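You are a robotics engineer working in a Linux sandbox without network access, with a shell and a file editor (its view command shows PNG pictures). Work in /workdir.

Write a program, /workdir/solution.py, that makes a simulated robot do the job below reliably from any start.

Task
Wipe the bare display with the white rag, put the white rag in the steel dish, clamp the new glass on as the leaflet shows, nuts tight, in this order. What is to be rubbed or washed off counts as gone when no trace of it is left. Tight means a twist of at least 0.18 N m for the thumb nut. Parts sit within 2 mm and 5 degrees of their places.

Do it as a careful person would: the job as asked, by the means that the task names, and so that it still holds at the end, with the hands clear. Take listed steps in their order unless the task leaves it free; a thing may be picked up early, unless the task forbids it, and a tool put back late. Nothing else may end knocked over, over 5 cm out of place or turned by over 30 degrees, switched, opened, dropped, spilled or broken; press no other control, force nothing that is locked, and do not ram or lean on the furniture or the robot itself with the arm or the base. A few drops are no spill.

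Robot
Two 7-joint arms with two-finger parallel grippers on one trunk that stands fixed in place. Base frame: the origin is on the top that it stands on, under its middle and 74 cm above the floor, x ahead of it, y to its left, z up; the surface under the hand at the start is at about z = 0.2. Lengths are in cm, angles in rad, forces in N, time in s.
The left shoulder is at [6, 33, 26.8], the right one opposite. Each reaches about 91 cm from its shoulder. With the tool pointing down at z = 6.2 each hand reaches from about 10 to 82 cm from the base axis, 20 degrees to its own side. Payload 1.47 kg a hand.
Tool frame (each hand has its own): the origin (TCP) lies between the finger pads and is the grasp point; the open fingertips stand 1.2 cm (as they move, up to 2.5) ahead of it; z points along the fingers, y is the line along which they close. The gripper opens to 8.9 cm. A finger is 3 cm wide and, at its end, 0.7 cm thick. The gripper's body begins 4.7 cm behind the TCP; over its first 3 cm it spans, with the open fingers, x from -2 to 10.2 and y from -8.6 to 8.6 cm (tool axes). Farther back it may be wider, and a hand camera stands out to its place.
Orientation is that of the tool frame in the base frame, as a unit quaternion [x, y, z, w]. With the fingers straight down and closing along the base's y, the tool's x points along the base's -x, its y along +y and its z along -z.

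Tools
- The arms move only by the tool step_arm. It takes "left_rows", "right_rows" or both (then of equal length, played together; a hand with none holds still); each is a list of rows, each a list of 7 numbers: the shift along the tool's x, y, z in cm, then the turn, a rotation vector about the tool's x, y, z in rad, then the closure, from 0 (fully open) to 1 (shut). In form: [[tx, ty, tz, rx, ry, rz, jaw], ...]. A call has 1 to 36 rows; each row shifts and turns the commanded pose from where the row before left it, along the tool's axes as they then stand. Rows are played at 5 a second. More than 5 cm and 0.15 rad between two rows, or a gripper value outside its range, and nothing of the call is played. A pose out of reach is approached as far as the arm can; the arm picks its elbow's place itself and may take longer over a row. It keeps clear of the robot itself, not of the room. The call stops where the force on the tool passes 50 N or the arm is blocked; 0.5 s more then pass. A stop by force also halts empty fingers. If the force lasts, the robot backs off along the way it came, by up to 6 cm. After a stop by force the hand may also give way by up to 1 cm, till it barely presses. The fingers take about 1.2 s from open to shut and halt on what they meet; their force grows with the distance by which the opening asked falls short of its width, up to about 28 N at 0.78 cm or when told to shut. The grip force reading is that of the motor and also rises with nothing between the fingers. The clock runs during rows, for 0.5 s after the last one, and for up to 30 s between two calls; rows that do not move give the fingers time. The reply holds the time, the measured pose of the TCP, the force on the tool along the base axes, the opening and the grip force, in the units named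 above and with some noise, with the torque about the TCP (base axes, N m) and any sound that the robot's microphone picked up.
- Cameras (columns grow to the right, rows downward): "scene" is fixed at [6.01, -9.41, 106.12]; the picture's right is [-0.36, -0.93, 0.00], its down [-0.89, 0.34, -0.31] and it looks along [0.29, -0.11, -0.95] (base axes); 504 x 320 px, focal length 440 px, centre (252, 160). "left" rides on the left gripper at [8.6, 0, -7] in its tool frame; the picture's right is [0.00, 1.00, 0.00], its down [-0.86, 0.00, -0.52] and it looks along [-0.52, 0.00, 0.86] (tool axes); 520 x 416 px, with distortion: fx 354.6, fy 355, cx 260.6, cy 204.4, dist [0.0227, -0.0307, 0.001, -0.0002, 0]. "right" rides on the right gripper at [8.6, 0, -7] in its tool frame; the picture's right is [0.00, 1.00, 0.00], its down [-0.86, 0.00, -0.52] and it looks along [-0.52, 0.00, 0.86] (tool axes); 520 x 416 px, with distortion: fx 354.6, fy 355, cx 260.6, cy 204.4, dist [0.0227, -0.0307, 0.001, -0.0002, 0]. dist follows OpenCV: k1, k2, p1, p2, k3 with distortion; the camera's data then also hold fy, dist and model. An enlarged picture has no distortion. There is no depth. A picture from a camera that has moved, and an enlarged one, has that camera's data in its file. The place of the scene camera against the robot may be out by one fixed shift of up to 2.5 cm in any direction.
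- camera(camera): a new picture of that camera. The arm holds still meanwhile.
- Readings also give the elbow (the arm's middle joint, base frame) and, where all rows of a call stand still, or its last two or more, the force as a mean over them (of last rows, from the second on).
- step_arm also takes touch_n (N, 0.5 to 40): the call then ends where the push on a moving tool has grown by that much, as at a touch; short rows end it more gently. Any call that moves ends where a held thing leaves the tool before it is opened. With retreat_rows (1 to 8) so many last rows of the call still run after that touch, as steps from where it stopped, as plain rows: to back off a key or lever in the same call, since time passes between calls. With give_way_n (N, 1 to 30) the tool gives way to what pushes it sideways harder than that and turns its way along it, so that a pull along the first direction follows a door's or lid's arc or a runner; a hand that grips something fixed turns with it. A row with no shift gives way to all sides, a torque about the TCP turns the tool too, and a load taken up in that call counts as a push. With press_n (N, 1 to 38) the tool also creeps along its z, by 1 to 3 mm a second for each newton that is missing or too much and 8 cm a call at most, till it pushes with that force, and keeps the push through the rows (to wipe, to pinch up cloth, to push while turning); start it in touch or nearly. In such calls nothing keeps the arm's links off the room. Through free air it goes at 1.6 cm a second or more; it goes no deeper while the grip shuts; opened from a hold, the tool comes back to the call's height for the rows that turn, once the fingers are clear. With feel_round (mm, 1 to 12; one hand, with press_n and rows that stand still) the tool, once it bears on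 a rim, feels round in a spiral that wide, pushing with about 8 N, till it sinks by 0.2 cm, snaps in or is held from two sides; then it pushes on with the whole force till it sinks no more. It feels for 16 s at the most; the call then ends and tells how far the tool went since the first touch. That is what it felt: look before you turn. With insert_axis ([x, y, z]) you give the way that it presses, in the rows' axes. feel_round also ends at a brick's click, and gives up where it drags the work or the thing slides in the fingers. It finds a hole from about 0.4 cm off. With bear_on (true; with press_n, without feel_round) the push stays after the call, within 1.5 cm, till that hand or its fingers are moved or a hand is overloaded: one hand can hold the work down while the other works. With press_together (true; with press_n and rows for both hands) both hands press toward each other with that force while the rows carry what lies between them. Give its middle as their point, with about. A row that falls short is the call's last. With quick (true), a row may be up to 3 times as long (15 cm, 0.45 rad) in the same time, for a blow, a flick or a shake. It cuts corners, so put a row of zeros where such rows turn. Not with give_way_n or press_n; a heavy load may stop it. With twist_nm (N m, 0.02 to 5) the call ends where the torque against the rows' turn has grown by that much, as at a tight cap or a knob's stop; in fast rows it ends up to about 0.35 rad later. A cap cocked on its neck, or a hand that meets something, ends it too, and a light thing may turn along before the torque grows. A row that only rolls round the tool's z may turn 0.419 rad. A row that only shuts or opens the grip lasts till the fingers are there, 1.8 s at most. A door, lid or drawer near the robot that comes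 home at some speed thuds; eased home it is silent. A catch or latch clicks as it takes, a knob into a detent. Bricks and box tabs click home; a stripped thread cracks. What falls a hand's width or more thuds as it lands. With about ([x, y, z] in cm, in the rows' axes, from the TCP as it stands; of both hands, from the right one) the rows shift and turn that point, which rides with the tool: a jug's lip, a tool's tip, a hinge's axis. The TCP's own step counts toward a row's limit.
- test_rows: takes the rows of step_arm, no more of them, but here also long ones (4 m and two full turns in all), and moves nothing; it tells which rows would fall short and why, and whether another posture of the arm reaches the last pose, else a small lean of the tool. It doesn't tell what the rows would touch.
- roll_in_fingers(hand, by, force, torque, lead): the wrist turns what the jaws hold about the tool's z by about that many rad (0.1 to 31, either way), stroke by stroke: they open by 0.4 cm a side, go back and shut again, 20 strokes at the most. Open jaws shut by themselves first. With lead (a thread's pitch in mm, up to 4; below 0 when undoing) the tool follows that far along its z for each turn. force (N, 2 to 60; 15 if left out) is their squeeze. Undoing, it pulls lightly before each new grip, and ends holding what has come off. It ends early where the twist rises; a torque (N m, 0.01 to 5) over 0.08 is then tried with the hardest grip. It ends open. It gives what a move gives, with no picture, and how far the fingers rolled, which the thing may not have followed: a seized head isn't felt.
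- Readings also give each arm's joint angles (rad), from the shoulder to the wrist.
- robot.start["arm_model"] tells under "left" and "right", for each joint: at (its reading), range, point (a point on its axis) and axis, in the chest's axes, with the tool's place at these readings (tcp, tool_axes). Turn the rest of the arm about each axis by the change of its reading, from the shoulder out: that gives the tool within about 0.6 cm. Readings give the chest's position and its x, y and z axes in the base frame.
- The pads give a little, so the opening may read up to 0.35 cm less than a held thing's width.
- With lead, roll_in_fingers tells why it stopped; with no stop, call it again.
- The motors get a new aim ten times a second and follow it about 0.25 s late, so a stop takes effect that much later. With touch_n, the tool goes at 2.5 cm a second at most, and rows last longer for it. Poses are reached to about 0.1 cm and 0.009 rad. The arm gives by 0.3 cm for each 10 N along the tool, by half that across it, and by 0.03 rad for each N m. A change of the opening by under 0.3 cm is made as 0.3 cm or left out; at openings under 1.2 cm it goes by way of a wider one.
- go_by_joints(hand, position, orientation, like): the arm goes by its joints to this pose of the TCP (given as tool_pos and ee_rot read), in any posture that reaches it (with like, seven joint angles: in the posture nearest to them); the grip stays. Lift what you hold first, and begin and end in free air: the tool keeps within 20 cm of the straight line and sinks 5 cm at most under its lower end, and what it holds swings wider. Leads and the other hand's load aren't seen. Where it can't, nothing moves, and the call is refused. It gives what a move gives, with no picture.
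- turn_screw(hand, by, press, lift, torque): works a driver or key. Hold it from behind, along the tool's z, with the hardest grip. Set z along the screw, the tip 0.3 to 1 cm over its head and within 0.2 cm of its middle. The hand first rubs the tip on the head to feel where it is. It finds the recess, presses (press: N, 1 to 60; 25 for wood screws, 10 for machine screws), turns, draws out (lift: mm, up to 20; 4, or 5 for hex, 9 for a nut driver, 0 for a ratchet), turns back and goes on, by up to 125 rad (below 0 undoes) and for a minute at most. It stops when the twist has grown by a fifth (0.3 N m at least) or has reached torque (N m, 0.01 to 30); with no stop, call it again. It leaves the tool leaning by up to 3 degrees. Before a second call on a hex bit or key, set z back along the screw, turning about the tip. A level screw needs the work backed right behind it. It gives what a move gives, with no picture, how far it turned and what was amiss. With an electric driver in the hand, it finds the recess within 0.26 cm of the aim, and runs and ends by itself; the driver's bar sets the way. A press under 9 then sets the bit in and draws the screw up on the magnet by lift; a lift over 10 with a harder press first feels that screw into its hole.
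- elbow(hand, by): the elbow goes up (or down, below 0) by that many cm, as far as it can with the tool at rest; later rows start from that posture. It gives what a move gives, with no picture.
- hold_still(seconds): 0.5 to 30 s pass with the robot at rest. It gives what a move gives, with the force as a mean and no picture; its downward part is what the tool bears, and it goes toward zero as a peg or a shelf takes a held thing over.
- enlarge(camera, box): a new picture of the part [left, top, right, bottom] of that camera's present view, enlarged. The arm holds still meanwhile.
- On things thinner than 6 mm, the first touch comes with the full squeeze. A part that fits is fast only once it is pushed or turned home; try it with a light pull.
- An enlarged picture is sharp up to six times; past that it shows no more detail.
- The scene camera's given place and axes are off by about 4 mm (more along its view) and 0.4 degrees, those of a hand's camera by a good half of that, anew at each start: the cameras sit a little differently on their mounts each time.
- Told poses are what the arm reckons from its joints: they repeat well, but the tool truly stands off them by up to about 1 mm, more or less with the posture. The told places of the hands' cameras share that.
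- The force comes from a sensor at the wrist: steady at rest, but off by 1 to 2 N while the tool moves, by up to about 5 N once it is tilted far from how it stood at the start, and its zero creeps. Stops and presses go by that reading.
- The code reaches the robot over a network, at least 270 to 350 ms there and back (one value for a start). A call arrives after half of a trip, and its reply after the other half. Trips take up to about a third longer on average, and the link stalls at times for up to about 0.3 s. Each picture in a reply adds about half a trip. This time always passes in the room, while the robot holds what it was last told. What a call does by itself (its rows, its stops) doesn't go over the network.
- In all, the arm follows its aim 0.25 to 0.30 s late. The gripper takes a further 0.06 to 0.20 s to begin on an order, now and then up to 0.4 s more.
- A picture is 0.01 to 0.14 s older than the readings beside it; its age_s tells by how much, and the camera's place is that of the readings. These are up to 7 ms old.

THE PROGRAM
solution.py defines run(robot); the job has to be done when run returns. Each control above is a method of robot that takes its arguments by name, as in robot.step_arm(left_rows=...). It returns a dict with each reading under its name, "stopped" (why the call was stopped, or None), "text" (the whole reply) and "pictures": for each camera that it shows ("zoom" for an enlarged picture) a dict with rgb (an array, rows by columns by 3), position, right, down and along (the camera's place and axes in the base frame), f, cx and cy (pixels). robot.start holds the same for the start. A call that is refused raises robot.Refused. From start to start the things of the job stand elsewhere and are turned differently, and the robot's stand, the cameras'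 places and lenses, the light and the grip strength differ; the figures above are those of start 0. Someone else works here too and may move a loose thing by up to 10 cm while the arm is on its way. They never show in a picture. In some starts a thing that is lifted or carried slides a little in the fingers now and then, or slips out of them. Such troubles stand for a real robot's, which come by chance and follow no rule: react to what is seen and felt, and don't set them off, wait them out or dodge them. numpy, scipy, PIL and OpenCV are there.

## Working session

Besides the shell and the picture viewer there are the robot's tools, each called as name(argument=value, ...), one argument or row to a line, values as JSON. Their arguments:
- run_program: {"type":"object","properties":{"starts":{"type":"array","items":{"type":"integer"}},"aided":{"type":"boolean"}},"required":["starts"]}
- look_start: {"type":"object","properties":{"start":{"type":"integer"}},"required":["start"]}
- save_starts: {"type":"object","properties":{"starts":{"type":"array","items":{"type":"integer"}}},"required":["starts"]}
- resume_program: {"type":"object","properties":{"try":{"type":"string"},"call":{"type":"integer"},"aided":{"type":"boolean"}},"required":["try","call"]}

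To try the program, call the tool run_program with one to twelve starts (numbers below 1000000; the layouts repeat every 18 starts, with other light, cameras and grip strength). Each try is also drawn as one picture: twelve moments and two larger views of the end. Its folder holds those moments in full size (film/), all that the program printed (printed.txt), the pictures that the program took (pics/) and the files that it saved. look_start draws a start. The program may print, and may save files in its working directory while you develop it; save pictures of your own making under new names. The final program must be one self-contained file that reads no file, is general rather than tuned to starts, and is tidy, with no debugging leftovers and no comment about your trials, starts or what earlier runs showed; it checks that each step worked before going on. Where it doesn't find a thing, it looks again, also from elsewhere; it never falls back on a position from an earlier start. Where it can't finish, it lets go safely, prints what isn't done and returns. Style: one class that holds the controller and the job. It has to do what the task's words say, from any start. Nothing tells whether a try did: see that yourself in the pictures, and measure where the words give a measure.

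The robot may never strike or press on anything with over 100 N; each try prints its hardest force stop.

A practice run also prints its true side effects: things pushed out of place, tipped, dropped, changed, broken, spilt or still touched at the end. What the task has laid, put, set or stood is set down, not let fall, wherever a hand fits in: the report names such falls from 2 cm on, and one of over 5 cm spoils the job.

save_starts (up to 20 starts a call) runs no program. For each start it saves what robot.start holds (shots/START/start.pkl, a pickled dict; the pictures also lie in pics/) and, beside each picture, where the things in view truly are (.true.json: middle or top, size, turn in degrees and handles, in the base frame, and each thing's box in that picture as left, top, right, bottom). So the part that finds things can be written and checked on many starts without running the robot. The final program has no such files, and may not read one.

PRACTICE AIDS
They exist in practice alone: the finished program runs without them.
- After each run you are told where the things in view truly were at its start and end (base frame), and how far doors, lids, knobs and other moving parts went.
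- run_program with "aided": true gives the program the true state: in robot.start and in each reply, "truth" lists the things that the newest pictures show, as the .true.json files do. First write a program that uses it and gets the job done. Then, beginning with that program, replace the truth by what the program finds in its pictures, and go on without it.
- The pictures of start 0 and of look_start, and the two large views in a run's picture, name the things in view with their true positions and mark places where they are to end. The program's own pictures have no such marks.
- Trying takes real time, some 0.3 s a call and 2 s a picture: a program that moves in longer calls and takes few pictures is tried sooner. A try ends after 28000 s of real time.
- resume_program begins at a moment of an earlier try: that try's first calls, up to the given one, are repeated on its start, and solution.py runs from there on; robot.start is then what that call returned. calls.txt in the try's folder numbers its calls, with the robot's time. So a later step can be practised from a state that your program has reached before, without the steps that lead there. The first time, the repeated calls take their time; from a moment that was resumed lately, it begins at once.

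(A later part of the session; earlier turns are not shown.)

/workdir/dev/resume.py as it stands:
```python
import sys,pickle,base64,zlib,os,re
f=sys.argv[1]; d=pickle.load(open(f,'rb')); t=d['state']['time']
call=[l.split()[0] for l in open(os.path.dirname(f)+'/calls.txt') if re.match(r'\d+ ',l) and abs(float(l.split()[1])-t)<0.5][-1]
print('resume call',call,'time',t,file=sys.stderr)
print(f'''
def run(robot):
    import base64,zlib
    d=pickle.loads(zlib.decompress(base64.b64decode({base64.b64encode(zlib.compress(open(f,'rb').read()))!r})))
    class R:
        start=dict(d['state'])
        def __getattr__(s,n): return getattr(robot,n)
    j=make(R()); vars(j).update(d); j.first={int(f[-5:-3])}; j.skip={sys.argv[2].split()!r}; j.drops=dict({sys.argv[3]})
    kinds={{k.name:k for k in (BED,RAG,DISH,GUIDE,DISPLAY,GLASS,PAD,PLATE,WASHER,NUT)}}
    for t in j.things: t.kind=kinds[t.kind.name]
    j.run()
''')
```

```bash
cd /workdir && cat src/c_motion.py src/d_vision.py
```

```text
class Job:
    """The controller of both arms and the job that it carries out."""

    def __init__(self, robot):
        self.robot = robot
        self.state = dict(robot.start)
        self.chest = np.eye(4)
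        self.chest[:3, :3] = np.transpose(self.state["chest axes"])
        self.chest[:3, 3] = self.state["chest position"]
        self.links = {hand: self.read_links(self.state["arm_model"][hand]) for hand in HANDS}
        self.postures = {}
        self.aim = {hand: self.tool(hand) for hand in HANDS}
        self.opening = dict.fromkeys(HANDS, FULL_OPENING)
        self.load = dict.fromkeys(HANDS)
        self.mount = {hand: np.eye(4) for hand in HANDS}
        self.cast = {hand: np.zeros(2) for hand in HANDS}
        self.jig = {}
        self.leaflet = self.mat = self.rest = self.smear = None
        self.things = []

    # ------------------------------------------------------------------ readings

    def call(self, control, **arguments):
        """Use a control, keep its readings and raise the alarm if a hand has lost its load."""
        reply = getattr(self.robot, control)(**arguments)
        self.state.update(reply)
        left_tool = "left the tool" in (reply["stopped"] or "")
        for hand, thing in self.load.items():
            if thing is not None and (left_tool or self.width(hand) < self.opening[hand] + 0.2):
                thing.pose = at_height(flat(self.tool(hand) @ thing.in_hand), MAT)
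                self.load[hand], self.aim[hand] = None, self.tool(hand)
                raise RuntimeError(f"the {thing.kind.name} slipped out of the fingers")
        return reply

    def tool(self, hand):
        turn = Rotation.from_quat(self.state[hand + "_ee_rot"]).as_rotvec()
        return frame(self.state[hand + "_tool_pos"], turn)

    def joints(self, hand):
        return np.array(self.state[hand + "_joint angles"], float)

    def width(self, hand):
        return self.state[hand + "_width"]

    def style(self, hand):
        return "folded" if abs(self.joints(hand)[4]) > np.pi / 2 else "upright"

    # ------------------------------------------------------------------ kinematics

    def read_links(self, model):
        axes = np.array(model["axis"]) @ self.chest[:3, :3].T
        home = frame(model["tcp"], Rotation.from_matrix(np.transpose(model["tool_axes"])).as_rotvec())
        return Record(zero=np.array(model["at"]), limits=np.array(model["range"]), home=self.chest @ home,
                      points=apply(self.chest, model["point"]),
                      axes=axes / np.linalg.norm(axes, axis=1, keepdims=True))

    def chain(self, hand, joints):
        """The tool's pose at these joint angles, and a point on and the direction of each axis."""
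        links = self.links[hand]
        turn, shift, points, axes = np.eye(3), np.zeros(3), [], []
        for point, axis, angle in zip(links.points, links.axes, joints - links.zero):
            points.append(turn @ point + shift)
            axes.append(turn @ axis)
            turn = turn @ cv2.Rodrigues(axis * angle)[0]
            shift = points[-1] - turn @ point
        moved = np.eye(4)
        moved[:3, :3], moved[:3, 3] = turn, shift
        return moved @ links.home, np.array(points), np.array(axes)

    def polar(self, hand, pose):
        """Distance and bearing of a pose from the arm's column."""
        x, y = pose[:2, 3] - self.links[hand].points[0, :2]
        return np.hypot(x, y), np.arctan2(y, x)

    def from_polar(self, hand, radius, bearing, z):
        x, y = self.links[hand].points[0, :2] + radius * np.array([np.cos(bearing), np.sin(bearing)])
        return pointing_down(x, y, z, bearing)

    def solve(self, hand, pose, joints, twist):
        """Joint angles for the pose, from a guess, with the forearm's twist held; None if out of reach."""
        joints = np.array(joints, float)
        for _ in range(25):
            tool, points, axes = self.chain(hand, joints)
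            turn = cv2.Rodrigues(pose[:3, :3] @ tool[:3, :3].T)[0].ravel()
            error = np.r_[(pose[:3, 3] - tool[:3, 3]) / 20, turn, twist - joints[4]]
            if np.abs(error).max() < 1e-3:
                return joints
            jacobian = np.r_[np.cross(axes, tool[:3, 3] - points).T / 20, axes.T, np.eye(7)[4:5]]
            step = np.linalg.solve(jacobian.T @ jacobian + 1e-4 * np.eye(7), jacobian.T @ error)
            joints += step * min(1.0, 0.5 / np.abs(step).max())
        return None

    def posture(self, hand, style, pose):
        """The joint angles with which the arm takes a pose in that style; None if it cannot."""
        key = (hand, style, *np.round(pose[:3, 3] * 2), *np.round(pose[:3, 2], 2))
        if key not in self.postures:
            self.postures[key] = self.arm_posture(hand, style, pose)
        if self.postures[key] is None:
            return None
        joints = self.postures[key].copy()
        roll = self.chain(hand, joints)[0][:3, :3].T @ pose[:3, 0]
        axis = self.links[hand].axes[6] @ self.links[hand].home[:3, 2]
        joints[6] = wrap(joints[6] + np.sign(axis) * np.arctan2(roll[1], roll[0]))
        return joints if abs(joints[6]) < self.links[hand].limits[6, 1] - 0.15 else None

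    def arm_posture(self, hand, style, pose):
        radius, bearing = self.polar(hand, pose)
        swing = bearing * np.sign(self.links[hand].axes[0, 2])
        if style == "folded":
            seed, twists = [swing + 0.7, 0.6, -1.0, 1.9, -2.5, -0.95, 0.0], (-2.5, -2.25, -2.75)
        else:
            seed, twists = [swing, 0.0, 0.0, 2.2, 0.0, 0.9, 0.0], (np.interp(radius, (24, 34), (-0.6, 0)),)
        low, high = self.links[hand].limits[:6].T
        for twist in twists:
            joints = seed
            for share in (0.0, 0.5):
                on_the_way = self.from_polar(hand, 40 + share * (radius - 40), bearing, pose[2, 3])
                joints = None if joints is None else self.solve(hand, on_the_way, joints, twist)
            if joints is not None:
                roll = self.chain(hand, joints)[0][:3, :3].T @ pose[:3, 0]
                unrolled = pose @ frame(turn=(0, 0, -np.arctan2(roll[1], roll[0])))
                joints = self.solve(hand, unrolled, joints, twist)
            if joints is not None and np.all((joints[:6] > low + 0.05) & (joints[:6] < high - 0.05)):
                if joints[3] > 0.62:
                    return joints
        return None

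    def clearance(self, hand, joints, opening, load=None):
        """The least distance of arm, hand and load from columns, mast, wall and leaflet."""
        tool, points, _ = self.chain(hand, joints)
        side = opening / 2
        balls = [(0, 0, -9, 4.5), (9.5, 0, -8.5, 3.5), (4.5, 0, -11, 3.0)]
        for sign in (-1, 1):
            balls += [(0, sign * (side + 2.2), -5, 2.0), (0, sign * (side + 0.6), fingertip(opening) - 1, 1.2)]
        if load is not None:
            half = load.kind.size[0] / 2
            reach = np.arange(0, half, 3.0)
            balls += [(*apply(load.in_hand, (x, 0, 0)), 2.0) for x in np.r_[reach - half + 1, half - 1 - reach]]
        balls = np.array(balls, float)
        centres, radii = apply(tool, balls[:, :3]), balls[:, 3]
        column = COLUMN_RADIUS + np.interp(tool[2, 3], (2.0, 5.4), (1.9, 0.0))
        gaps = [np.hypot(*(centres[:, :2] - self.links[other].points[0, :2]).T) - radii - column for other in HANDS]
        centres = np.r_[centres, points[[3, 5, 6]], [(points[3] + points[5]) / 2]]
        radii = np.r_[radii, 7.0, 5.5, 4.5, 6.0]
        x, y, z = centres.T
        gaps.append(np.hypot(x + 2, y) - radii - 4)
        gaps.append(np.maximum(np.hypot(np.maximum(x - 7, 0), y) - 3, z - 9) - radii)
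        wall = self.jig["right"][1, 3] - WALL_FROM_JIG if self.jig else -76.0
        gaps.append(y - wall - radii)
        if self.leaflet is not None:
            along, deep, high = apply(inverse(self.leaflet), centres).T
            outside = np.array([np.abs(along) - LEAFLET.width / 2, high - LEAFLET.height,
                                high * np.cos(LEAFLET.slope) - deep * np.sin(LEAFLET.slope)])
            gaps.append(np.hypot(np.maximum(outside[0], 0), np.maximum(outside[1:].max(0), 0))
                        + np.minimum(outside.max(0), 0) - radii - 0.7)
        return float(np.concatenate(gaps).min())

    def room_at(self, arm, pose, opening, load=None):
        """The clearance with which the arm takes a pose and the hovering pose above it."""
        room = np.inf
        for z in {pose[2, 3], max(pose[2, 3], HOVER)}:
            joints = self.posture(*arm, at_height(pose, z))
            if joints is None:
                return -np.inf
            room = min(room, self.clearance(arm[0], joints, opening, load))
        return room

    # ------------------------------------------------------------------ moving

    def path_is_clear(self, hand, start, end):
        """Whether the straight way in joint space stays clear and does not sag."""
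        opening, load = self.width(hand), self.load[hand]
        floor = min(HOVER, *(self.chain(hand, joints)[0][2, 3] for joints in (start, end))) - 0.6
        needed = min(0.5, *(self.clearance(hand, joints, opening, load) for joints in (start, end))) - 0.3
        for share in np.linspace(0, 1, 4 + int(np.abs(end - start).max() / 0.12))[1:-1]:
            joints = start + share * (end - start)
            tool = self.chain(hand, joints)[0]
            dip = 0 if load is None else abs(tool[2, 0]) * load.kind.size[0] / 2
            if tool[2, 3] - dip < floor or self.clearance(hand, joints, opening, load) < needed:
                return False
        return True

    def route(self, hand, style, start, end):
        """Postures that lead from start to end: straight, or by way of a roomier place."""
        if self.path_is_clear(hand, start, end):
            return [end]
        first, last = (self.chain(hand, joints)[0] for joints in (start, end))
        (r0, b0), (r1, b1) = self.polar(hand, first), self.polar(hand, last)
        top = max(first[2, 3], last[2, 3])
        for rise in (1.5, 5.0, 10.0):
            for radius in ((r0 + r1) / 2, 32.0, 26.0, 38.0):
                for stops in ([((b0 + b1) / 2, 0.5)], [(b0, 0), (b1, 1)], [(b0, 0), (b0, 1), (b1, 1)],
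                              [(b0, 0), (b1, 0), (b1, 1)]):
                    way = [self.posture(hand, style, self.from_polar(hand, radius, bearing, top + rise))
                           for bearing, _ in stops]
                    if any(joints is None for joints in way):
                        continue
                    for joints, (_, share) in zip(way, stops):
                        joints[6] = start[6] + share * (end[6] - start[6])
                    way = [start, *way, end]
                    roomy = all(self.clearance(hand, joints, self.width(hand), self.load[hand]) > 0.5
                                for joints in way[1:-1])
                    if roomy and all(self.path_is_clear(hand, a, b) for a, b in zip(way, way[1:])):
                        return way[1:]
        return None

    def hop(self, hand, joints, pose=None):
        """Go to a posture by the joints, in pieces if it is far. False if the robot refuses."""
        start = self.joints(hand)
        pieces = int(np.abs(joints - start)[[0, 1, 3, 4, 5]].max() / 1.3) + 1
        for piece in range(1, pieces + 1):
            like = start + (joints - start) * piece / pieces
            aim = pose if piece == pieces and pose is not None else self.chain(hand, like)[0]
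            try:
                reply = self.call("go_by_joints", hand=hand, position=aim[:3, 3].tolist(), like=like.tolist(),
                                  orientation=Rotation.from_matrix(aim[:3, :3]).as_quat().tolist())
            except self.robot.Refused:
                return False
            self.aim[hand] = self.tool(hand) if reply["stopped"] else aim
            if reply["stopped"]:
                return False
        return True

    def change_style(self, hand, style):
        """Fold or unfold the wrist, high up in the open."""
        station = self.from_polar(hand, 32.0, -0.25, 33.0) @ frame(turn=(0, 0, -1.3))
        if not self.travel((hand, self.style(hand)), station):
            return False
        start, end = self.joints(hand), self.posture(hand, style, station)
        return all(self.hop(hand, start + share * (end - start)) for share in (0.3, 0.7, 1.0))

    def travel(self, arm, pose):
        """Bring the tool to a pose in free air, over the top of everything. False if there is no way."""
        hand, style = arm
        end = self.posture(hand, style, pose)
        if end is None:
            return False
        self.rise(hand)
        if style != self.style(hand) and not self.change_style(hand, style):
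            return False
        way = self.route(hand, style, self.joints(hand), end)
        if way is None:
            return False
        return all(self.hop(hand, joints) for joints in way[:-1]) and self.hop(hand, end, pose)

    def rise(self, hand):
        if self.tool(hand)[2, 3] < HOVER - 0.5:
            self.slide(hand, at_height(self.aim[hand], HOVER))

    def go(self, arm, pose):
        """Send the other arm out of the way and this one to a pose in free air."""
        self.park("left" if arm[0] == "right" else "right")
        if not self.travel(arm, pose):
            raise RuntimeError(f"the {arm[0]} arm could not get to its place")

    def park(self, hand):
        """Take the arm, and a folded arm's elbow too, out of the other one's way."""
        style = self.style(hand)
        place = pointing_down(*PARKING[hand, style], 0.0)
        if apart(self.tool(hand), place) < 2:
            return
        if not self.travel((hand, style), place):
            self.rise(hand)
        elif style == "folded":
            tucked = self.solve(hand, place, self.joints(hand), -2.85)
            if tucked is not None:
                self.hop(hand, tucked, place)

    def rows(self, hand, start, end, step):
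        """Rows for step_arm that lead straight from one pose to another."""
        shift, turn = end[:3, 3] - start[:3, 3], turn_of(inverse(start) @ end)
        count = int(max(1, np.ceil(np.linalg.norm(shift) / step), np.ceil(np.linalg.norm(turn) / 0.12)))
        jaw = float(np.clip(1 - self.opening[hand] / FULL_OPENING, 0, 1))
        axes = [(start @ frame(turn=turn * row / count))[:3, :3] for row in range(count)]
        return [[*map(float, shift @ turned / count), *map(float, turn / count), jaw] for turned in axes]

    def slide(self, hand, pose, step=2.0, **options):
        """Move the tool straight to a pose; returns why it stopped on the way, if it did.

        The rows start from the commanded pose, which is steadier than the measured one.
        """
        start, stopped = self.aim[hand], None
        rows = self.rows(hand, start, pose, step)
        while rows and not stopped:
            stopped = self.call("step_arm", **{hand + "_rows": rows[:36]}, **options)["stopped"]
            rows = rows[36:]
        way, got = pose[:3, 3] - start[:3, 3], self.tool(hand)[:3, 3]
        if stopped:
            pose = frame(way * (way @ (got - pose[:3, 3])) / max(way @ way, 1e-9)) @ pose
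        self.aim[hand] = pose if np.linalg.norm(got - pose[:3, 3]) < 0.4 else self.tool(hand)
        return stopped

    def lower(self, hand, z, step=0.2, force=4.0):
        """Sink to a height, or till the tool touches something; returns whether it did."""
        return bool(self.slide(hand, at_height(self.aim[hand], z), step, touch_n=force))

    def grip(self, hand, opening):
        """Move the fingers and return the opening at which they end."""
        self.opening[hand] = opening
        self.slide(hand, self.aim[hand])
        return self.width(hand)

    # ------------------------------------------------------------------ looking

    def look(self, hand):
        """A picture from the hand's camera."""
        view = Record(hand=hand, tool=self.tool(hand), opening=self.width(hand))
        picture = self.robot.camera(camera=hand)["pictures"][hand]
        axes = np.transpose([picture["right"], picture["down"], picture["along"]])
        view.told = frame(picture["position"], Rotation.from_matrix(axes).as_rotvec())
        view.focal = np.array([picture["f"], picture.get("fy", picture["f"])])
        view.centre = np.array([picture["cx"], picture["cy"]]) - 0.5
        view.lens = np.array(picture.get("dist", np.zeros(5)), float)
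        view.rgb = np.asarray(picture["rgb"], np.float32)
        view.arms = {side: self.chain(side, self.joints(side))[:2] for side in HANDS}
        return self.develop(view)

    def develop(self, view):
        """Work out what a view needs before things are looked for in it."""
        view.camera = mounted(view, self.mount[view.hand])
        view.smooth = cv2.GaussianBlur(view.rgb, (0, 0), 0.7)
        view.free = np.ones(view.rgb.shape[:2], np.float32)
        load = self.load[view.hand]
        if load is None or load.kind.soft:
            self.hide_robot(view)
        if load is not None and load.kind.soft:
            hide(view, apply(view.tool, [(x, y, z) for x in (-3, 4) for y in (-1.6, 1.6) for z in (-3, 3.6)]))
        if self.leaflet is not None:
            hide(view, apply(self.leaflet, [(x * LEAFLET.width / 2, z / np.tan(LEAFLET.slope) + y, z)
                                            for x in np.linspace(-1.03, 1.03, 9) for y in (0, 6)
                                            for z in np.linspace(0, LEAFLET.height, 6)]))
        cast = colour_cast(view.rgb)
        view.cast = self.cast[view.hand] = self.cast[view.hand] if cast is None else cast
        view.colours = colour_maps(view)
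        return view

    @staticmethod
    def hide_robot(view):
        """Take the hand's own fingers, the columns and the other arm out of a view."""
        side, tip = view.opening / 2 - 0.25, fingertip(view.opening) + 0.25
        for sign in (-1, 1):
            hide(view, apply(view.tool, [(x, sign * (side + y), z) for x in (-1.8, 1.8) for y, z in
                                         ((0, tip), (1.3, tip), (0, -5), (5, -5), (2.6, tip - 4))]))
        cube = np.array(np.meshgrid(*[(-1, 1)] * 3)).reshape(3, -1).T
        for hand, (tool, points) in view.arms.items():
            hide(view, [(*(points[0, :2] + corner), z) for corner in disc(2 * COLUMN_RADIUS - 1, sides=12)
                        for z in (0, 2)])
            if hand != view.hand:
                hide(view, apply(tool, cube * (7, 9, 9) + (4, 0, -6)))
                for a, b in ((3, 5), (5, 6)):
                    hide(view, np.r_[points[a] + 5 * cube, points[b] + 5 * cube])

    def look_from(self, x, y, z, heading):
        """A picture from above a place, with whichever arm gets there; None if none does."""
        for turn in (0.0, 0.8, -0.8, 1.6, -1.6):
            pose = pointing_down(x, y, z, heading + turn)
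            for arm in sorted(ARMS, key=lambda arm: (arm[0] == "left") != (y > -10)):
                load = self.load[arm[0]]
                if load is not None and arm[1] != self.style(arm[0]):
                    continue
                if self.room_at(arm, pose, self.width(arm[0]), load) > 0.5:
                    self.park("left" if arm[0] == "right" else "right")
                    if self.travel(arm, pose):
                        return self.look(arm[0])
        return None

    # ------------------------------------------------------------------ finding things

    def survey(self):
        """Look over the bench and note where the leaflet, the mat and the things of the job are."""
        views = [view for view in (self.look_from(*place, np.pi / 2) for place in LOOKOUTS) if view]
        if not views:
            raise RuntimeError("the bench could not be looked over")
        foot = [("grey", [slab(LEAFLET.width, 2.0) + (0, 1)])]
        score, pose = matches(views, foot, MAT, np.radians(np.arange(-125, -54, 2.0)), (36, -70, 66, 20), 0.25, 1)[0]
        self.leaflet = at_height(pose, 0.0) if score > 0.3 else None
        views = [self.develop(view) for view in views]
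        blue = cv2.erode((from_above(views, "mat", MAT, BENCH, 0.5) > 0.8).astype(np.uint8), np.ones((5, 5)))
        self.mat = cv2.convexHull((np.argwhere(blue)[:, ::-1] * 0.5 + BENCH[:2]).astype(np.float32))
        self.things = [Record(kind=kind, pose=None, hint=None, origin=None, bumps=[], misses=0) for kind in
                       (BED, DISH, RAG, DISPLAY, GLASS, GUIDE, PAD, PLATE, WASHER, WASHER, NUT, NUT)]
        for thing in self.things:
            self.spot(thing, views)
        for thing in self.things:
            if thing.pose is None:
                self.search(thing)
        display, glass = (self.all_of(kind)[0].pose for kind in (DISPLAY, GLASS))
        self.rest = level(*(display[:3, 3] + glass[:3, 3]) / 2, heading_of(display) + np.pi / 2)

    def all_of(self, kind):
        return [thing for thing in self.things if thing.kind.name == kind.name]

    def spot(self, thing, views, reach=None, any_turn=True, heights=()):
        """Look for a thing in the views, everywhere or within reach of its last place; note where it is."""
        kind = thing.kind
        alike = [other.pose for other in self.things if other is not thing and other.pose is not None
                 and other.kind.patches[0][0] == kind.patches[0][0]]
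        starts = [None] if reach is None else [at_height(thing.pose, z) for z in heights or [thing.pose[2, 3]]]
        found = [seen for near in starts for seen in sightings(views, kind, near, reach, 1 + len(alike), any_turn)
                 if seen.seen > 0.4 and all(apart(seen.pose, pose) > 1.5 for pose in alike)]
        best = max(found, key=lambda seen: seen.score + seen.support, default=None)
        sure = best is not None and best.score + best.support > kind.sure
        if not any_turn and not kind.soft:
            again = refound(views[0], kind, thing.pose)
            if again.seen > 0.4 and again.support > max(0.8, best.support + 0.05 if sure else 0):
                best, sure = again, True
        if sure:
            thing.kind, thing.pose = best.kind, best.pose
        thing.hint = best.pose if not sure and best is not None and best.score > 0.5 else None
        return sure

    def heights_for(self, thing):
        """The levels on which a thing may have come to lie."""
        heights = {MAT, thing.kind.rests}
        if self.jig and apart(thing.pose, self.jig["right"]) < 16:
            heights |= {JIG_TOP, max(other.pose[2, 3] + other.kind.size[2] for other in self.things
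                                     if apart(other.pose, self.jig["right"]) < 1 and other is not thing)}
        return sorted(heights)

    def search(self, thing):
        """Look for a thing from above its last place and what resembles it, then from all over the bench."""
        places, tried = list(LOOKOUTS + MORE_LOOKOUTS), []
        if thing.pose is not None:
            x, y = thing.pose[:2, 3]
            places = [(x, y, 22.0)] + sorted(places, key=lambda place: np.hypot(place[0] - x, place[1] - y))
        while places:
            if thing.hint is not None and len(tried) < 4 and all(apart(thing.hint, hint) > 3 for hint in tried):
                tried.append(thing.hint)
                places.insert(0, (*thing.hint[:2, 3], 16.0))
            place = places.pop(0)
            for heading in (np.pi / 2, -np.pi / 2):
                view = self.look_from(*place, heading)
                if view is None:
                    continue
                if thing.pose is not None and self.spot(thing, [view], 14.0, heights=self.heights_for(thing)):
                    return
                if self.spot(thing, [view]):
                    return
        raise RuntimeError(f"the {thing.kind.name} was not found")

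    def still_there(self, thing, view):
        """Whether a view shows a thing where it last was. If not, it is sought and its new place noted."""
        kind, before = thing.kind, thing.pose
        if self.spot(thing, [view], 1.0, any_turn=False):
            turn = np.sin(heading_of(thing.pose) - heading_of(before)) if thing.kind.period else 0.0
            return apart(thing.pose, before) < 1.0 and abs(turn) < 0.2 and thing.kind is kind
        if not self.spot(thing, [view], 12.0, heights=self.heights_for(thing)):
            self.search(thing)
        return False

    def measure_jig(self, arm):
        """Look at the jig's bed from both ends: this gives its place and how the camera sits on the hand."""
        hand, bed = arm[0], self.all_of(BED)[0]
        views = []
        for turn in (0.0, np.pi):
            for back, z in ((0.0, HOVER), (9.0, 17.0)):
                pose = at_height(flat(bed.pose), z) @ pointing_down(0, 0, 0, turn) @ frame((back, 0, 0))
                if self.room_at(arm, pose, self.width(hand)) > 0:
                    self.go(arm, pose)
                    views.append(self.look(hand))
        if len(views) < 3:
            raise RuntimeError(f"the {hand} arm cannot look at the jig")
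        pose, mount, agreement = calibrate(views, at_height(flat(bed.pose), BED.rests))
        if agreement < 0.6:
            self.search(bed)
            raise RuntimeError("the jig could not be measured")
        mark = [sum(sample(view.colours["orange"], project(view, apply(pose, side * JIG_MARK))).sum()
                    for view in views) for side in (1, -1)]
        bed.pose = pose @ level(0, 0, 0, 0.0 if mark[0] > mark[1] else np.pi)
        self.jig[hand], self.mount[hand] = at_height(bed.pose, 0.0), mount
```

```bash
cd /workdir && cat src/e_plan.py src/f_handle.py
```

```text
    # ------------------------------------------------------------------ planning grasps

    def obstacles(self, but):
        """Outline and top of everything that is known to lie on the bench, except one thing."""
        jig = self.jig["right"]
        solids = [(thing.pose, thing.kind.outline, thing.pose[2, 3] + thing.kind.size[2])
                  for thing in self.things if thing is not but]
        solids += [(jig, slab(23.0, 11.0), JIG_TOP), (jig @ level(GUIDE_ALONG, 0, 0, np.pi), FORK, GUIDE.entry),
                   (self.rest, slab(20.0, 7.8), 0.7)]
        solids += [(jig, disc(0.8, x, sides=8), STUD.tip) for x in (-STUD.along, STUD.along)]
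        return [(apply(flat(pose), np.c_[outline, np.zeros(len(outline))])[:, :2], top)
                for pose, outline, top in solids]

    @staticmethod
    def finger_room(obstacles, pose, opening, held):
        """The least gap between the obstacles and fingers that close at this pose; they thicken upward."""
        room, tip = 2.0, pose[2, 3] - fingertip(held)
        for outline, top in obstacles:
            if top > tip - 0.05:
                across = np.linspace(max(held / 2, opening / 2 - 0.7) + 0.2, opening / 2 + 0.7 + 0.3 * (top - tip), 3)
                fingers = [(x, side * y, 0) for x in np.linspace(-1.5, 1.5, 5) for y in across for side in (-1, 1)]
                room = min(room, distance_to(outline, apply(pose, fingers)[:, :2]).min())
        return room

    @staticmethod
    def lying(thing):
        """A thing's level pose on what bears it."""
        usual = abs(thing.pose[2, 3] - thing.kind.rests) < 0.45
        return at_height(flat(thing.pose), thing.kind.rests if usual else max(thing.pose[2, 3], MAT))

    def best_goal(self, arm, load, goals):
        """Of the goals, the one at which the arm has the most room with its load, and that room."""
        rooms = [min(self.room_at(arm, goal @ inverse(load.in_hand), load.kind.held + 1.0, load), 4.0)
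                 for goal in goals]
        best = int(np.argmax([room - 0.3 * (rank // 2) for rank, room in enumerate(rooms)]))
        return best, rooms[best]

    def plan(self, thing, goals):
        """The best way to take a thing up so that it can be put at one of the goals; None if there is none."""
        kind, base, obstacles = thing.kind, self.lying(thing), self.obstacles(thing)
        bite, plans = max(kind.bite - 0.12 * min(thing.misses, 2), MAT - base[2, 3] + 0.05), []
        for arm in ARMS:
            hand, style = arm
            effort = 0.3 * (apart(self.tool(hand), level(*PARKING[hand, self.style(hand)])) < 2)
            effort += 1.0 * (style != self.style(hand))
            for rank, offset in enumerate(kind.offsets):
                square = pointing_down(offset, 0, bite + fingertip(kind.held), 0.0)
                at_goal = {}
                for turn in (0.0, np.pi) if kind.period else np.arange(24) * np.pi / 12:
                    grasp = level(0, 0, 0, turn) @ square
                    load = Record(kind=kind, in_hand=inverse(grasp if kind.period else square))
                    key = turn if kind.period else 0.0
                    if key not in at_goal:
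                        at_goal[key] = self.best_goal(arm, load, goals)[1]
                    if at_goal[key] <= 0:
                        continue
                    pose = base @ grasp
                    bumps = sum(np.abs(pose - bump)[:2, [0, 3]].max() < 0.5 for bump in thing.bumps)
                    for narrow, play in enumerate((1.4, 0.7)):
                        opening = min(kind.size[1] + play, FULL_OPENING)
                        room = min(self.room_at(arm, pose, opening), at_goal[key], 2.0)
                        if room <= 0:
                            continue
                        gap = min(self.finger_room(obstacles, pose, opening, kind.held), 0.8)
                        roll = abs(self.posture(*arm, pose)[6] - self.joints(hand)[6])
                        merit = room / 2 + 4 * gap - effort - 0.1 * roll - 0.8 * min(rank, 1) - 0.5 * abs(offset)
                        plans.append(Record(arm=arm, grasp=grasp, in_hand=load.in_hand, pose=pose, opening=opening,
                                            merit=merit - 1.0 * narrow - 4.0 * bumps))
        return max(plans, key=lambda plan: plan.merit, default=None)

    def free_spots(self, thing, near):
        """Level poses on the bare mat with room for a thing and the fingers, the nearest first."""
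        x, y = np.meshgrid(np.arange(BENCH[0], BENCH[2], 2.0), np.arange(BENCH[1], BENCH[3], 2.0))
        places = np.c_[x.ravel(), y.ravel()]
        places = places[np.argsort(np.linalg.norm(places - near[:2, 3], axis=1))]
        length, width = thing.kind.size[:2]
        headings = np.arange(4) * np.pi / 4 if thing.kind.period else np.zeros(1)
        spine = np.linspace(-1, 1, 7)[:, None] * max(length - width, 0) / 2
        ways = np.c_[np.cos(headings), np.sin(headings)]
        points = places[:, None, None] + spine * ways[:, None]
        room = -distance_to(self.mat, points)
        for outline, _ in self.obstacles(thing):
            room = np.minimum(room, distance_to(outline, points))
        fits = (room.min(2) > width / 2 + 1.2) & (room[..., 3] > width / 2 + 2.4)
        return [level(*places[place], MAT, headings[turn]) for place, turn in np.argwhere(fits)]

    # ------------------------------------------------------------------ handling

    def fetch(self, thing, goals):
        """Get a thing into a hand that can take it to one of the goals; returns that arm."""
        for _ in range(8):
            arm = next(((hand, self.style(hand)) for hand in HANDS if self.load[hand] is thing), None)
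            if arm is not None:
                if self.best_goal(arm, thing, goals)[1] > 0:
                    return arm
                self.put_aside(arm, goals)
            plan = self.plan(thing, goals) or self.plan_relay(thing, goals)
            self.park("left" if plan.arm[0] == "right" else "right")
            self.rise(plan.arm[0])
            self.grip(plan.arm[0], plan.opening)
            self.go(plan.arm, at_height(plan.pose, HOVER))
            if self.still_there(thing, self.look(plan.arm[0])):
                self.take(thing, plan)
            else:
                thing.bumps, thing.misses = [], 0
        raise RuntimeError(f"the {thing.kind.name} could not be taken up")

    def handy_spots(self, thing, goals):
        """Free spots from which the thing could be taken to one of the goals."""
        for spot in self.free_spots(thing, self.jig["right"] @ level(0, -6, 0))[:150]:
            before, thing.pose = thing.pose, spot
            handy = self.plan(thing, goals) is not None
            thing.pose = before
            if handy:
                yield spot

    def plan_relay(self, thing, goals):
        """A way to take a thing to where another arm, or another grasp, can go on with it."""
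        for spot in self.handy_spots(thing, goals):
            plan = self.plan(thing, self.turned(thing.kind, spot))
            if plan is not None:
                return plan
        raise RuntimeError(f"the {thing.kind.name} is out of reach")

    @staticmethod
    def turned(kind, pose):
        """The pose and its turned forms that take the same room."""
        turns = (0, 4) if kind.period else (0, 4, 2, 6, 1, 3, 5, 7)
        return [pose @ level(0, 0, 0, turn * np.pi / 4) for turn in turns]

    def take(self, thing, plan):
        """Grip a thing that lies under the hand and lift it."""
        hand, kind = plan.arm[0], thing.kind
        base = self.lying(thing)
        pose = base @ level(0, 0, 0, 0 if kind.period else heading_of(plan.pose) - heading_of(base @ plan.grasp))
        pose = pose @ plan.grasp
        swing = fingertip(kind.held) - fingertip(plan.opening)
        thin = kind.size[2] < 0.6 and base[2, 3] < 0.6
        self.slide(hand, at_height(pose, HOVER - 0.5))
        touched = (self.lower(hand, pose[2, 3] + kind.size[2] + 0.8, step=0.5)
                   or self.lower(hand, pose[2, 3] - (swing + 0.6 if thin else 0.0)))
        if touched or self.tool(hand)[2, 3] > pose[2, 3] + 0.3:
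            pose = lifted(self.aim[hand], swing + 0.1)
            if pose[2, 3] > plan.pose[2, 3] + 0.3:
                thing.bumps.append(plan.pose)
                raise RuntimeError(f"the fingers met something at the {kind.name}")
            self.slide(hand, pose)
        elif thin:
            self.slide(hand, pose)
        width = self.grip(hand, 0.0 if kind.soft else kind.held - 0.6)
        if not -0.4 < width - kind.held < (2.0 if kind.soft else 0.3):
            thing.misses += width < kind.held
            self.grip(hand, plan.opening)
            raise RuntimeError(f"the fingers did not close on the {kind.name}")
        thing.in_hand, self.load[hand] = plan.in_hand, thing
        thing.origin = base if thing.origin is None else thing.origin
        self.rise(hand)
        if not kind.soft:
            self.check_hold(hand)

    def check_hold(self, hand):
        """See how the load sits in the fingers; returns its pose. One that hangs askew is a mishap."""
        thing, view = self.load[hand], self.look(hand)
        seen = held_pose(view, thing.kind.squeezed or thing.kind, view.tool @ thing.in_hand)
        if seen.support < 0.45:
            raise RuntimeError(f"the {thing.kind.name} does not sit well in the fingers")
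        upright = view.tool @ inverse(flat(view.tool) @ frame(turn=(np.pi, 0, 0)))
        lean = tilt_of(inverse(view.tool) @ seen.pose)
        if lean < min(0.04, 0.25 / thing.kind.size[0]):
            seen.pose = frame(seen.pose[:3, 3], turn_of(upright @ flat(seen.pose)))
        thing.in_hand = inverse(view.tool) @ seen.pose
        if lean > 0.1:
            raise RuntimeError(f"the {thing.kind.name} hangs askew in the fingers")
        return seen.pose

    def release(self, hand, opening=None):
        """Open the fingers, note where the load stays, and draw the hand up."""
        thing, self.load[hand] = self.load[hand], None
        thing.pose = flat(self.tool(hand) @ thing.in_hand)
        self.grip(hand, min(opening or thing.kind.size[1] + 1.0, FULL_OPENING))
        self.rise(hand)

    def set_down(self, hand):
        """Lower the load till it is borne, and let go."""
        thing = self.load[hand]
        ground = self.aim[hand][2, 3] - (self.aim[hand] @ thing.in_hand)[2, 3]
        if not self.lower(hand, ground + 3.0, step=0.4):
            self.lower(hand, min(ground, fingertip(self.width(hand))) - 0.4)
        self.release(hand)
        thing.pose = at_height(thing.pose, max(MAT, thing.pose[2, 3] - (0.0 if thing.pose[2, 3] > 1.0 else 1.0)))

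    def put_aside(self, arm, goals=None):
        """Set the load back onto the rest that it came from, or down on a free spot.

        If goals are given, it goes to a spot from which it can be taken to one of them.
        """
        hand, thing = arm[0], self.load[arm[0]]
        flip = frame(turn=(np.pi, 0, 0))
        upright = Record(kind=thing.kind, in_hand=flip @ flat(flip @ thing.in_hand))
        spots = self.handy_spots(thing, goals) if goals else self.free_spots(thing, self.tool(hand))[:150]
        for spot in itertools.chain([thing.origin] if thing.kind.rests > MAT and not goals else [], spots):
            poses = self.turned(thing.kind, spot)
            best, room = self.best_goal(arm, upright, poses)
            if room > 0.5 and self.travel(arm, at_height(poses[best] @ inverse(upright.in_hand), HOVER)):
                break
        self.set_down(hand)

    def insert(self, arm, goal):
        """Lower the load into its place on the jig, feeling for the way in if it bears on a rim."""
        hand, thing = arm[0], self.load[arm[0]]
        kind = thing.kind

        def seated():
            return (self.tool(hand) @ thing.in_hand)[2, 3] < kind.home

        self.go(arm, at_height(goal @ inverse(thing.in_hand), HOVER))
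        above = at_height(goal, kind.entry + 0.5)
        for _ in range(3):
            self.slide(hand, above @ inverse(thing.in_hand), step=0.5, touch_n=5)
            for _ in range(3):
                pose = self.check_hold(hand)
                self.slide(hand, above @ inverse(pose) @ self.aim[hand], step=0.5, touch_n=5)
                if np.linalg.norm(pose[:3, 3] - above[:3, 3]) < 0.5:
                    break
            self.lower(hand, self.aim[hand][2, 3] - (above[2, 3] - kind.seat) - 0.5)
            if not seated():
                still = self.rows(hand, self.aim[hand], self.aim[hand], 1.0) * 3
                self.call("step_arm", **{hand + "_rows": still}, press_n=8, feel_round=3)
                self.aim[hand] = self.tool(hand)
            if seated():
                return
            self.slide(hand, lifted(self.aim[hand], above[2, 3] - (self.tool(hand) @ thing.in_hand)[2, 3]))
        raise RuntimeError(f"the {kind.name} does not go into its place")

    def sits_at(self, thing, hand, goal):
        """Whether a picture from where the hand is shows the thing in its place."""
        kind = thing.kind
        seen = fit([self.look(hand)], kind, goal, (0.3, 0.3, 0.2, 0.03, 0.03, 0.03))
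        off = inverse(goal) @ seen.pose
        if seen.support < 0.5:
            return False
        thing.pose = seen.pose
        return np.hypot(*off[:2, 3]) < 0.25 and abs(off[2, 3]) < 0.35 and tilt_of(off) * kind.size[0] < 0.45
```

```bash
cd /workdir && cat src/g_job.py; cat dev/build.sh; cat dev/harness.py
```

```text
    # ------------------------------------------------------------------ the job

    def over_face(self, arm, display, aside):
        """With the rag in the hand, go to where the camera sees the display's whole face."""
        poses = [at_height(self.lying(display), 21.0) @ pointing_down(0, 0, 0, turn) @ frame((-2.2, aside, 0))
                 for turn in (0.0, np.pi)]
        self.go(arm, max(poses, key=lambda pose: min(self.room_at(arm, pose, 1.0), 3.0)
                         - 0.2 * abs(wrap(heading_of(pose) - heading_of(self.aim[arm[0]])))))

    def inspect_face(self, display):
        """Take the rag to the display and look at its face from two sides; returns the arm and the face."""
        for _ in range(5):
            arm = self.fetch(self.all_of(RAG)[0], self.turned(DISPLAY, lifted(self.lying(display), DISPLAY.size[2])))
            self.over_face(arm, display, 5.5)
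            first, before = self.look(arm[0]), display.pose
            self.over_face(arm, display, -5.5)
            second = self.look(arm[0])
            if self.still_there(display, second) and refound(first, DISPLAY, before).support > 0.5:
                return arm, face_of([first, second], display.pose)
        raise RuntimeError("the display could not be seen well")

    def wipe_display(self):
        """Wipe three times, and on while a trace of the smear shows."""
        display = self.all_of(DISPLAY)[0]
        arm, face = self.inspect_face(display)
        self.smear = face if self.smear is None else self.smear
        faces = []
        for count in range(6):
            self.rub(arm, lifted(self.lying(display), DISPLAY.size[2]), count % 2)
            arm, face = self.inspect_face(display)
            faces.append(face)
            if len(faces) >= 3 and smear_left(self.smear, np.min(faces, 0)) < 0.1:
                return
        print("A trace may be left on the display.")

    def rub(self, arm, face, reverse):
        """One round of zigzag strokes over the face, from its middle to either end."""
        hand, bare = arm[0], face[2, 3] + fingertip(self.width(arm[0]))
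        poses = [at_height(face, HOVER) @ pointing_down(0, 0, 0, np.pi * turn) for turn in (reverse, 1 - reverse)]
        self.go(arm, max(poses, key=lambda pose: min(self.room_at(arm, at_height(pose, bare), 1.0), 4.0)))
        if not self.lower(hand, bare + 0.3, step=0.3, force=2.5):
            raise RuntimeError("too little of the rag stands out of the fingers")
        stops = [(0.0, 0.0)]
        for end in (1, -1):
            stops += [(end * along, across) for along in (1.6, 3.2, 3.2) for across in (1.7, -1.7)] + [(0.0, 0.0)]
        rows = [row for a, b in zip(stops, stops[1:]) for row in self.rows(hand, level(*a, 0), level(*b, 0), 0.9)]
        for first in range(0, len(rows), 24):
            stopped = self.call("step_arm", **{hand + "_rows": rows[first:first + 24]}, press_n=4)["stopped"]
            self.aim[hand] = self.tool(hand)
            if stopped or self.tool(hand)[2, 3] < bare - 0.1:
                raise RuntimeError("the rag did not glide over the display")
        self.rise(hand)

    def stow_rag(self):
        """Lay the rag into the dish, the fingers opening along it."""
        rag, dish = self.all_of(RAG)[0], self.all_of(DISH)[0]
        for _ in range(5):
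            floors = self.turned(DISH, self.lying(dish) @ level(0, 0, 0.4, np.pi / 2))
            arm = self.fetch(rag, floors)
            hand, best = arm[0], self.best_goal(arm, rag, floors)[0]
            self.go(arm, at_height(floors[best] @ inverse(rag.in_hand), 18.0) @ frame((-1.5, 0, 0)))
            if self.still_there(dish, self.look(hand)):
                break
        else:
            raise RuntimeError("the dish could not be seen well")
        self.go(arm, pointing_down(*dish.pose[:2, 3], HOVER, heading_of(self.aim[hand])))
        self.lower(hand, floors[0][2, 3] + fingertip(self.width(hand)) + 0.3, step=0.3, force=2.5)
        self.release(hand, 6.0)
        self.slide(hand, lifted(self.aim[hand], 4.0))
        view = self.look(hand)
        if not self.spot(rag, [view], 8.0):
            self.search(rag)
        self.still_there(dish, view)
        if np.any(np.abs(inverse(dish.pose) @ rag.pose)[:2, 3] > (3.0, 2.5)):
            raise RuntimeError("the rag does not lie in the dish")

    def place_on_jig(self, thing, along, turns):
        """Put a part into its place on the jig's axis, with one of these turns."""
        def goals(hand):
            return [self.jig[hand] @ level(along, 0, thing.kind.seat, turn) for turn in turns]

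        arm = self.fetch(thing, goals("right"))
        goal = goals(arm[0])[self.best_goal(arm, thing, goals(arm[0]))[0]]
        self.insert(arm, goal)
        self.release(arm[0])
        if not self.sits_at(thing, arm[0], goal):
            raise RuntimeError(f"the {thing.kind.name} does not sit in its place")
        thing.pose = goal

    def turn_nut(self, nut, along, turns=None):
        """Run a nut down its stud by so many turns or, without a number, till it is tight; returns the hand."""
        options = [(self.room_at(arm, pose, 4.0), arm, pose) for arm in ARMS for turn in np.arange(8) * np.pi / 4
                   for pose in [self.jig[arm[0]] @ pointing_down(along, 0, HOVER, turn)]]
        _, arm, pose = max(options, key=lambda option: min(option[0], 6.0) - 0.5 * ARMS.index(option[1]))
        hand = arm[0]
        self.park("left" if hand == "right" else "right")
        self.rise(hand)
        self.grip(hand, NUT.held + 1.2)
        self.go(arm, pose)
        if self.lower(hand, nut.pose[2, 3] + NUT.bite + fingertip(NUT.held), step=0.3):
            raise RuntimeError("the fingers met something at the nut")
        left, tight = 2 * np.pi * (turns or 9), False
        while left > 0.5 and not tight:
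            reply = self.call("roll_in_fingers", hand=hand, by=min(left, 31.0), lead=STUD.pitch_mm,
                              torque=TIGHT_NUT.torque)
            self.aim[hand], self.opening[hand] = self.tool(hand), self.width(hand)
            tight = "torque" in (reply["stopped"] or "")
            if reply["stopped"] and not tight:
                raise RuntimeError(f"the nut could not be turned: {reply['stopped']}")
            left -= max(abs(reply["fingers rolled"]), 1.0)
            nut.pose = at_height(nut.pose, max(TIGHT_NUT.seat, nut.pose[2, 3] - abs(reply["fingers rolled"]) / 20 / np.pi))
        self.rise(hand)
        if turns is None and not tight:
            raise RuntimeError("the nut does not come tight")
        return hand

    def secure_nut(self, nut, along):
        """Tighten a nut and see that it has come down onto its washer."""
        hand = self.turn_nut(nut, along)
        if not self.sits_at(nut, hand, self.jig[hand] @ level(along, 0, TIGHT_NUT.seat)):
            raise RuntimeError("the nut has not come down onto its washer")

    def recover(self):
        """After a mishap: set down what the hands hold and draw them up."""
        for hand in HANDS:
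            if self.load[hand] is None and self.tool(hand)[2, 3] < HOVER - 0.5:
                self.grip(hand, min(self.width(hand) + 0.4, FULL_OPENING))
            self.rise(hand)
            if self.load[hand] is not None:
                self.put_aside((hand, self.style(hand)))

    def persist(self, step, *arguments):
        """Do a step, starting it afresh after a mishap. Returns whether it got done."""
        for attempt in range(6):
            try:
                if attempt:
                    self.recover()
                step(*arguments)
                return True
            except (RuntimeError, self.robot.Refused) as mishap:
                print(f"Mishap: {mishap}.")
        return False

    def steps(self):
        """The job, as (what is to be done, method, arguments)."""
        yield "finding the things", self.survey
        for arm in ARMS[:2]:
            yield "measuring the jig", self.measure_jig, arm
        yield "wiping the display", self.wipe_display
        yield "putting the rag into the dish", self.stow_rag
        either_way, any_way = (0.0, np.pi), np.pi / 4 * np.array([0, 4, 2, 6, 1, 3, 5, 7])
        for kind, along, turns in ((GUIDE, -GUIDE_ALONG, [0.0]), (DISPLAY, 0, [np.pi]), (GLASS, 0, either_way),
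                                   (PAD, 0, either_way), (PLATE, 0, either_way)):
            yield f"placing the {kind.name}", self.place_on_jig, self.all_of(kind)[0], along, turns
        studs = (-STUD.along, STUD.along)
        for kind in (WASHER, NUT):
            pair = sorted(self.all_of(kind), key=lambda thing: (inverse(self.jig["right"]) @ thing.pose)[0, 3])
            for thing, along in zip(pair, studs):
                yield f"placing a {kind.name}", self.place_on_jig, thing, along, any_way
        yield "running the first nut down", self.turn_nut, pair[0], studs[0], 5
        yield "running the second nut down", self.turn_nut, pair[1], studs[1]
        for nut, along in zip(pair, studs):
            yield "tightening the nuts", self.secure_nut, nut, along

    def run(self):
        undone = next((what for what, *step in self.steps() if not self.persist(*step)), None)
        self.persist(self.recover)
        for hand in HANDS:
            self.persist(self.park, hand)
        print("The job is done." if undone is None else f"Not done: {undone}, and all that follows.")


def run(robot):
    Job(robot).run()
# build.sh [final | dev ["steps to skip"] ["{drops}"] | resume STATEFILE ["skip"] ["{drops}"]]
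cd /workdir; cat src/*.py > dev/job.py
base() { cat dev/job.py; echo; echo "import sys,pickle,time,os; J=Record()"; sed -e '1,3d' -e 's/a,b,c=J.sightings,J.held_pose,J.fit/G=globals(); a,b,c=G["sightings"],G["held_pose"],G["fit"]/' -e 's/J.sightings,J.held_pose,J.fit=sightings,held_pose,fit/G.update(sightings=sightings,held_pose=held_pose,fit=fit)/' dev/harness.py; }
case "$1" in
 final) cp dev/job.py solution.py;;
 dev) { base; echo "def run(robot):"; echo "    j=make(robot); j.skip=\"$2\".split(); j.drops=dict($3)"; echo "    j.run()"; } > solution.py;;
 resume) { base; python3 dev/resume.py "$2" "$3" "$4"; } > solution.py;;
esac
python3 -c "import ast;ast.parse(open('/workdir/solution.py').read())"
import sys,pickle,time,os; sys.path.insert(0,os.path.dirname(os.path.abspath(__file__)))
from job import *
import job as J
np.set_printoptions(precision=2,suppress=True,linewidth=200)
NAMES={'rag':'white rag','dish':'steel dish','end guide':'end guide','display':'bare display','glass':'cover glass','pad':'silicone pad','pressure plate':'pressure plate','washer':'nylon washer','nut':'thumb nut'}
def P(T): return '(%.2f %.2f %.2f %.1f° t%.1f)'%(*T[:3,3],np.degrees(heading_of(T)),np.degrees(tilt_of(T)))
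class Dev(Job):
    count=0; tag='v'; skip=(); first=0; drops={}
    def __init__(s,robot):
        s.rng=np.random.default_rng(int(sum(np.asarray(p['rgb']).sum() for p in robot.start.get('pictures',{}).values()))); s.truth={}; s.t0=time.time(); s.seen=[]
        super().__init__(robot); s.note(robot.start)
    def note(s,r):
        s.seen=r.get('truth') or []
        for t in s.seen:
            c=t.get('centre') or t.get('top'); s.truth[(t['name'],)+tuple(np.round(np.array(c[:2])/4))]=t
    def true(s,kind,pose):
        c=[t for t in s.seen if t['name']==NAMES.get(kind.name) and 'centre' in t]
        if not c: return ''
        t=min(c,key=lambda t:np.hypot(*(np.array(t['centre'][:2])-pose[:2,3])))
        return 'TRUE %s %s y%s t%s'%(t['centre'][:2],t.get('foot_top_z'),t.get('yaw'),t.get('tilt'))
    def say(s,*a): print('[%6.1f|%5.0f]'%(s.state['time'],time.time()-s.t0),*a)
    def call(s,control,**a):
        try: r=super().call(control,**a)
        except s.robot.Refused as e:
            s.say('   REFUSED',control,str(e)[:200],{k:np.round(v,2).tolist() for k,v in a.items() if k in('position','like')}); raise
        except RuntimeError:
            s.say('   LOST in',control,s.state['stopped'],[s.state[h+'_tool_pos'] for h in HANDS],[s.width(h) for h in HANDS]); raise
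        if control=='go_by_joints':
            d=np.abs(s.joints(a['hand'])-a['like']).max()
            if d>0.25: s.say('   posture off',d.round(2),np.array(a['like']),s.joints(a['hand']))
        if control=='roll_in_fingers': s.say('   roll',a['hand'],a['by'],r.get('fingers rolled'),r.get('strokes'),r['stopped'],P(s.tool(a['hand'])))
        elif r['stopped'] and not('touch_n' in a and 'as much as was asked' in r['stopped']): s.say('   STOPPED',control,r['stopped'][:200])
        if 'feel_round' in a: s.say('   FELT',{k:v for k,v in r.items() if not k.startswith(('left','right','chest','text','pict','time','stopped','truth'))})
        return r
    def look(s,hand):
        v=super().look(hand); s.count+=1
        d={k:getattr(v,k) for k in('hand','tool','opening','told','focal','centre','lens','arms')}
        d.update(rgb=v.rgb.astype(np.uint8),truth=list(s.truth.values()),now=s.seen,time=s.state['time'],mount=s.mount[hand],leaflet=s.leaflet,jig=s.jig.get(hand),aim=s.aim[hand],cast=v.cast)
        d['load']=None if s.load[hand] is None else (s.load[hand].kind.name,s.load[hand].in_hand)
        pickle.dump(d,open(f'v{s.count:03d}_{s.tag}_{sys._getframe(1).f_code.co_name}.pkl','wb'))
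        return v
    def persist(s,step,*a):
        k=[x.kind.name.split()[-1] for x in a if hasattr(x,'kind')]
        s.tag=k[0] if k else step.__name__.split('_')[-1]
        s.nstep=getattr(s,'nstep',-1)+1
        if s.nstep<s.first or step.__name__ in s.skip: return True
        pickle.dump({n:getattr(s,n) for n in('things','jig','mount','cast','leaflet','mat','rest','smear','aim','opening','links','chest','state')}|{'state':{n:v for n,v in s.state.items() if n not in('pictures','text','truth')}},open(f'state{s.nstep:02d}.st','wb'))
        s.say('==',step.__name__,*k,'#%d'%s.nstep); ok=super().persist(step,*a)
        if step.__name__=='measure_jig': h=a[0][0]; s.say('  jig',P(s.jig[h]),s.mount[h][:3,3],np.degrees(turn_of(s.mount[h])))
        if step.__name__=='survey': s.say('  leaflet',s.leaflet is not None and P(s.leaflet))
        return ok
    def spot(s,thing,views,reach=None,*a,**k):
        SEEN.clear(); ok=super().spot(thing,views,reach,*a,**k)
        s.say('  spot',s.count,thing.kind.name,reach,ok,P(thing.pose) if thing.pose is not None else None,' '.join('%.2f+%.2f/%.2f'%(x.score,x.support,x.seen) for x in SEEN[:2]),[round(x.area) for x in SEEN if hasattr(x,'area')] or '',s.true(thing.kind,thing.pose) if ok and reach else ''); SEEN.clear()
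        return ok
    def take(s,thing,plan):
        s.say('  take',plan.arm,P(plan.pose),'open %.1f merit %.2f'%(plan.opening,plan.merit)); super().take(thing,plan)
        if s.rng.random()<s.drops.get(thing.kind.name.split()[-1],0) and not getattr(thing,'dropped',0):
            thing.dropped=1; h=plan.arm[0]; share=s.rng.choice([0,0,.3,.6,1.0]); p=s.tool(h).copy(); j=s.jig[h]
            p[:2,3]+=share*((j[:2,3]+s.rng.normal(0,2,2) if not thing.kind.soft else s.all_of(DISPLAY)[0].pose[:2,3])-p[:2,3])
            if share: s.travel(plan.arm,p)
            else: s.slide(h,lifted(s.aim[h],-s.rng.uniform(0,5)))
            s.say('  DROP',share,P(s.tool(h)))
            getattr(s.robot,'step_arm')(**{h+'_rows':[[0,0,0,0,0,0,max(0,1-(thing.kind.size[1]*(not thing.kind.soft)+1.5+2*thing.kind.soft)/8.89)]]}); s.robot.hold_still(seconds=0.6); s.slide(h,s.aim[h])
    def grip(s,hand,o):
        w=super().grip(hand,o)
        if w>o+0.15 or sys._getframe(1).f_code.co_name=='take': s.say('  grip',w,s.state[hand+'_grasp_force'],P(s.tool(hand)),s.state[hand+'_wrist_force'])
        return w
    def lower(s,hand,z,*a,**k):
        t=super().lower(hand,z,*a,**k); L=s.load[hand]
        if t or L: s.say('  lower to %.2f'%z,'touch' if t else 'free','%.2f'%s.tool(hand)[2,3],'part %.2f'%(s.tool(hand)@L.in_hand)[2,3] if L else '')
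        return t
    def check_hold(s,hand):
        L=s.load[hand]; before=L.in_hand
        try: return super().check_hold(hand)
        finally:
            f=HELD[-1]; s.say('  hold',s.count,P(inverse(before)@inverse(s.tool(hand))@f.raw),'%.2f/%.2f'%(f.support,f.seen),'at',P(f.raw),s.true(L.kind,f.raw))
    def sits_at(s,thing,hand,goal):
        ok=super().sits_at(thing,hand,goal); f=FITS[-1]
        s.say('  sits',s.count,ok,P(inverse(goal)@f.pose),'%.2f/%.2f'%(f.support,f.seen),s.true(thing.kind,goal)); return ok
    def inspect_face(s,d):
        arm,face=super().inspect_face(d); np.save(f'face{s.count:03d}.npy',face)
        if s.smear is not None: s.faces=getattr(s,'faces',[])+[face]; s.say('  smear %.3f %.3f'%(smear_left(s.smear,face),smear_left(s.smear,np.min(s.faces,0))))
        return arm,face
    def put_aside(s,arm,goals=None):
        t=s.load[arm[0]]; super().put_aside(arm,goals); s.say('  aside',P(t.pose))
SEEN=[];HELD=[];FITS=[]
def _wrap():
    a,b,c=J.sightings,J.held_pose,J.fit
    def sightings(*x,**k): r=a(*x,**k); SEEN.extend(r); SEEN.sort(key=lambda s:-s.score-s.support); return r
    def held_pose(*x,**k): r=b(*x,**k); r.raw=r.pose; HELD.append(r); return r
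    def fit(*x,**k): r=c(*x,**k); FITS[:]=[r]; return r
    J.sightings,J.held_pose,J.fit=sightings,held_pose,fit
class Spy:
    def __init__(s,r): s.r=r; s.job=None
    def __getattr__(s,n):
        a=getattr(s.r,n)
        if n in('camera','enlarge'):
            def f(**k):
                r=a(**k); s.job.note(r); return r
            return f
        return a
class Tee:
    def __init__(s): s.f=open('log.txt','w',buffering=1); s.o=sys.stdout; s.on=False
    def write(s,t):
        s.f.write(t)
        if t.startswith(('Mishap','Not done','The job')): s.o.write(t+'\n')
    def flush(s): pass
def make(robot,cls=Dev):
    sys.stdout=Tee(); _wrap()
    sp=Spy(robot); j=cls(sp); sp.job=j; return j
def load(f):
    d=pickle.load(open(f,'rb')); d['rgb']=d['rgb'].astype(np.float32); return Record(**d)
```

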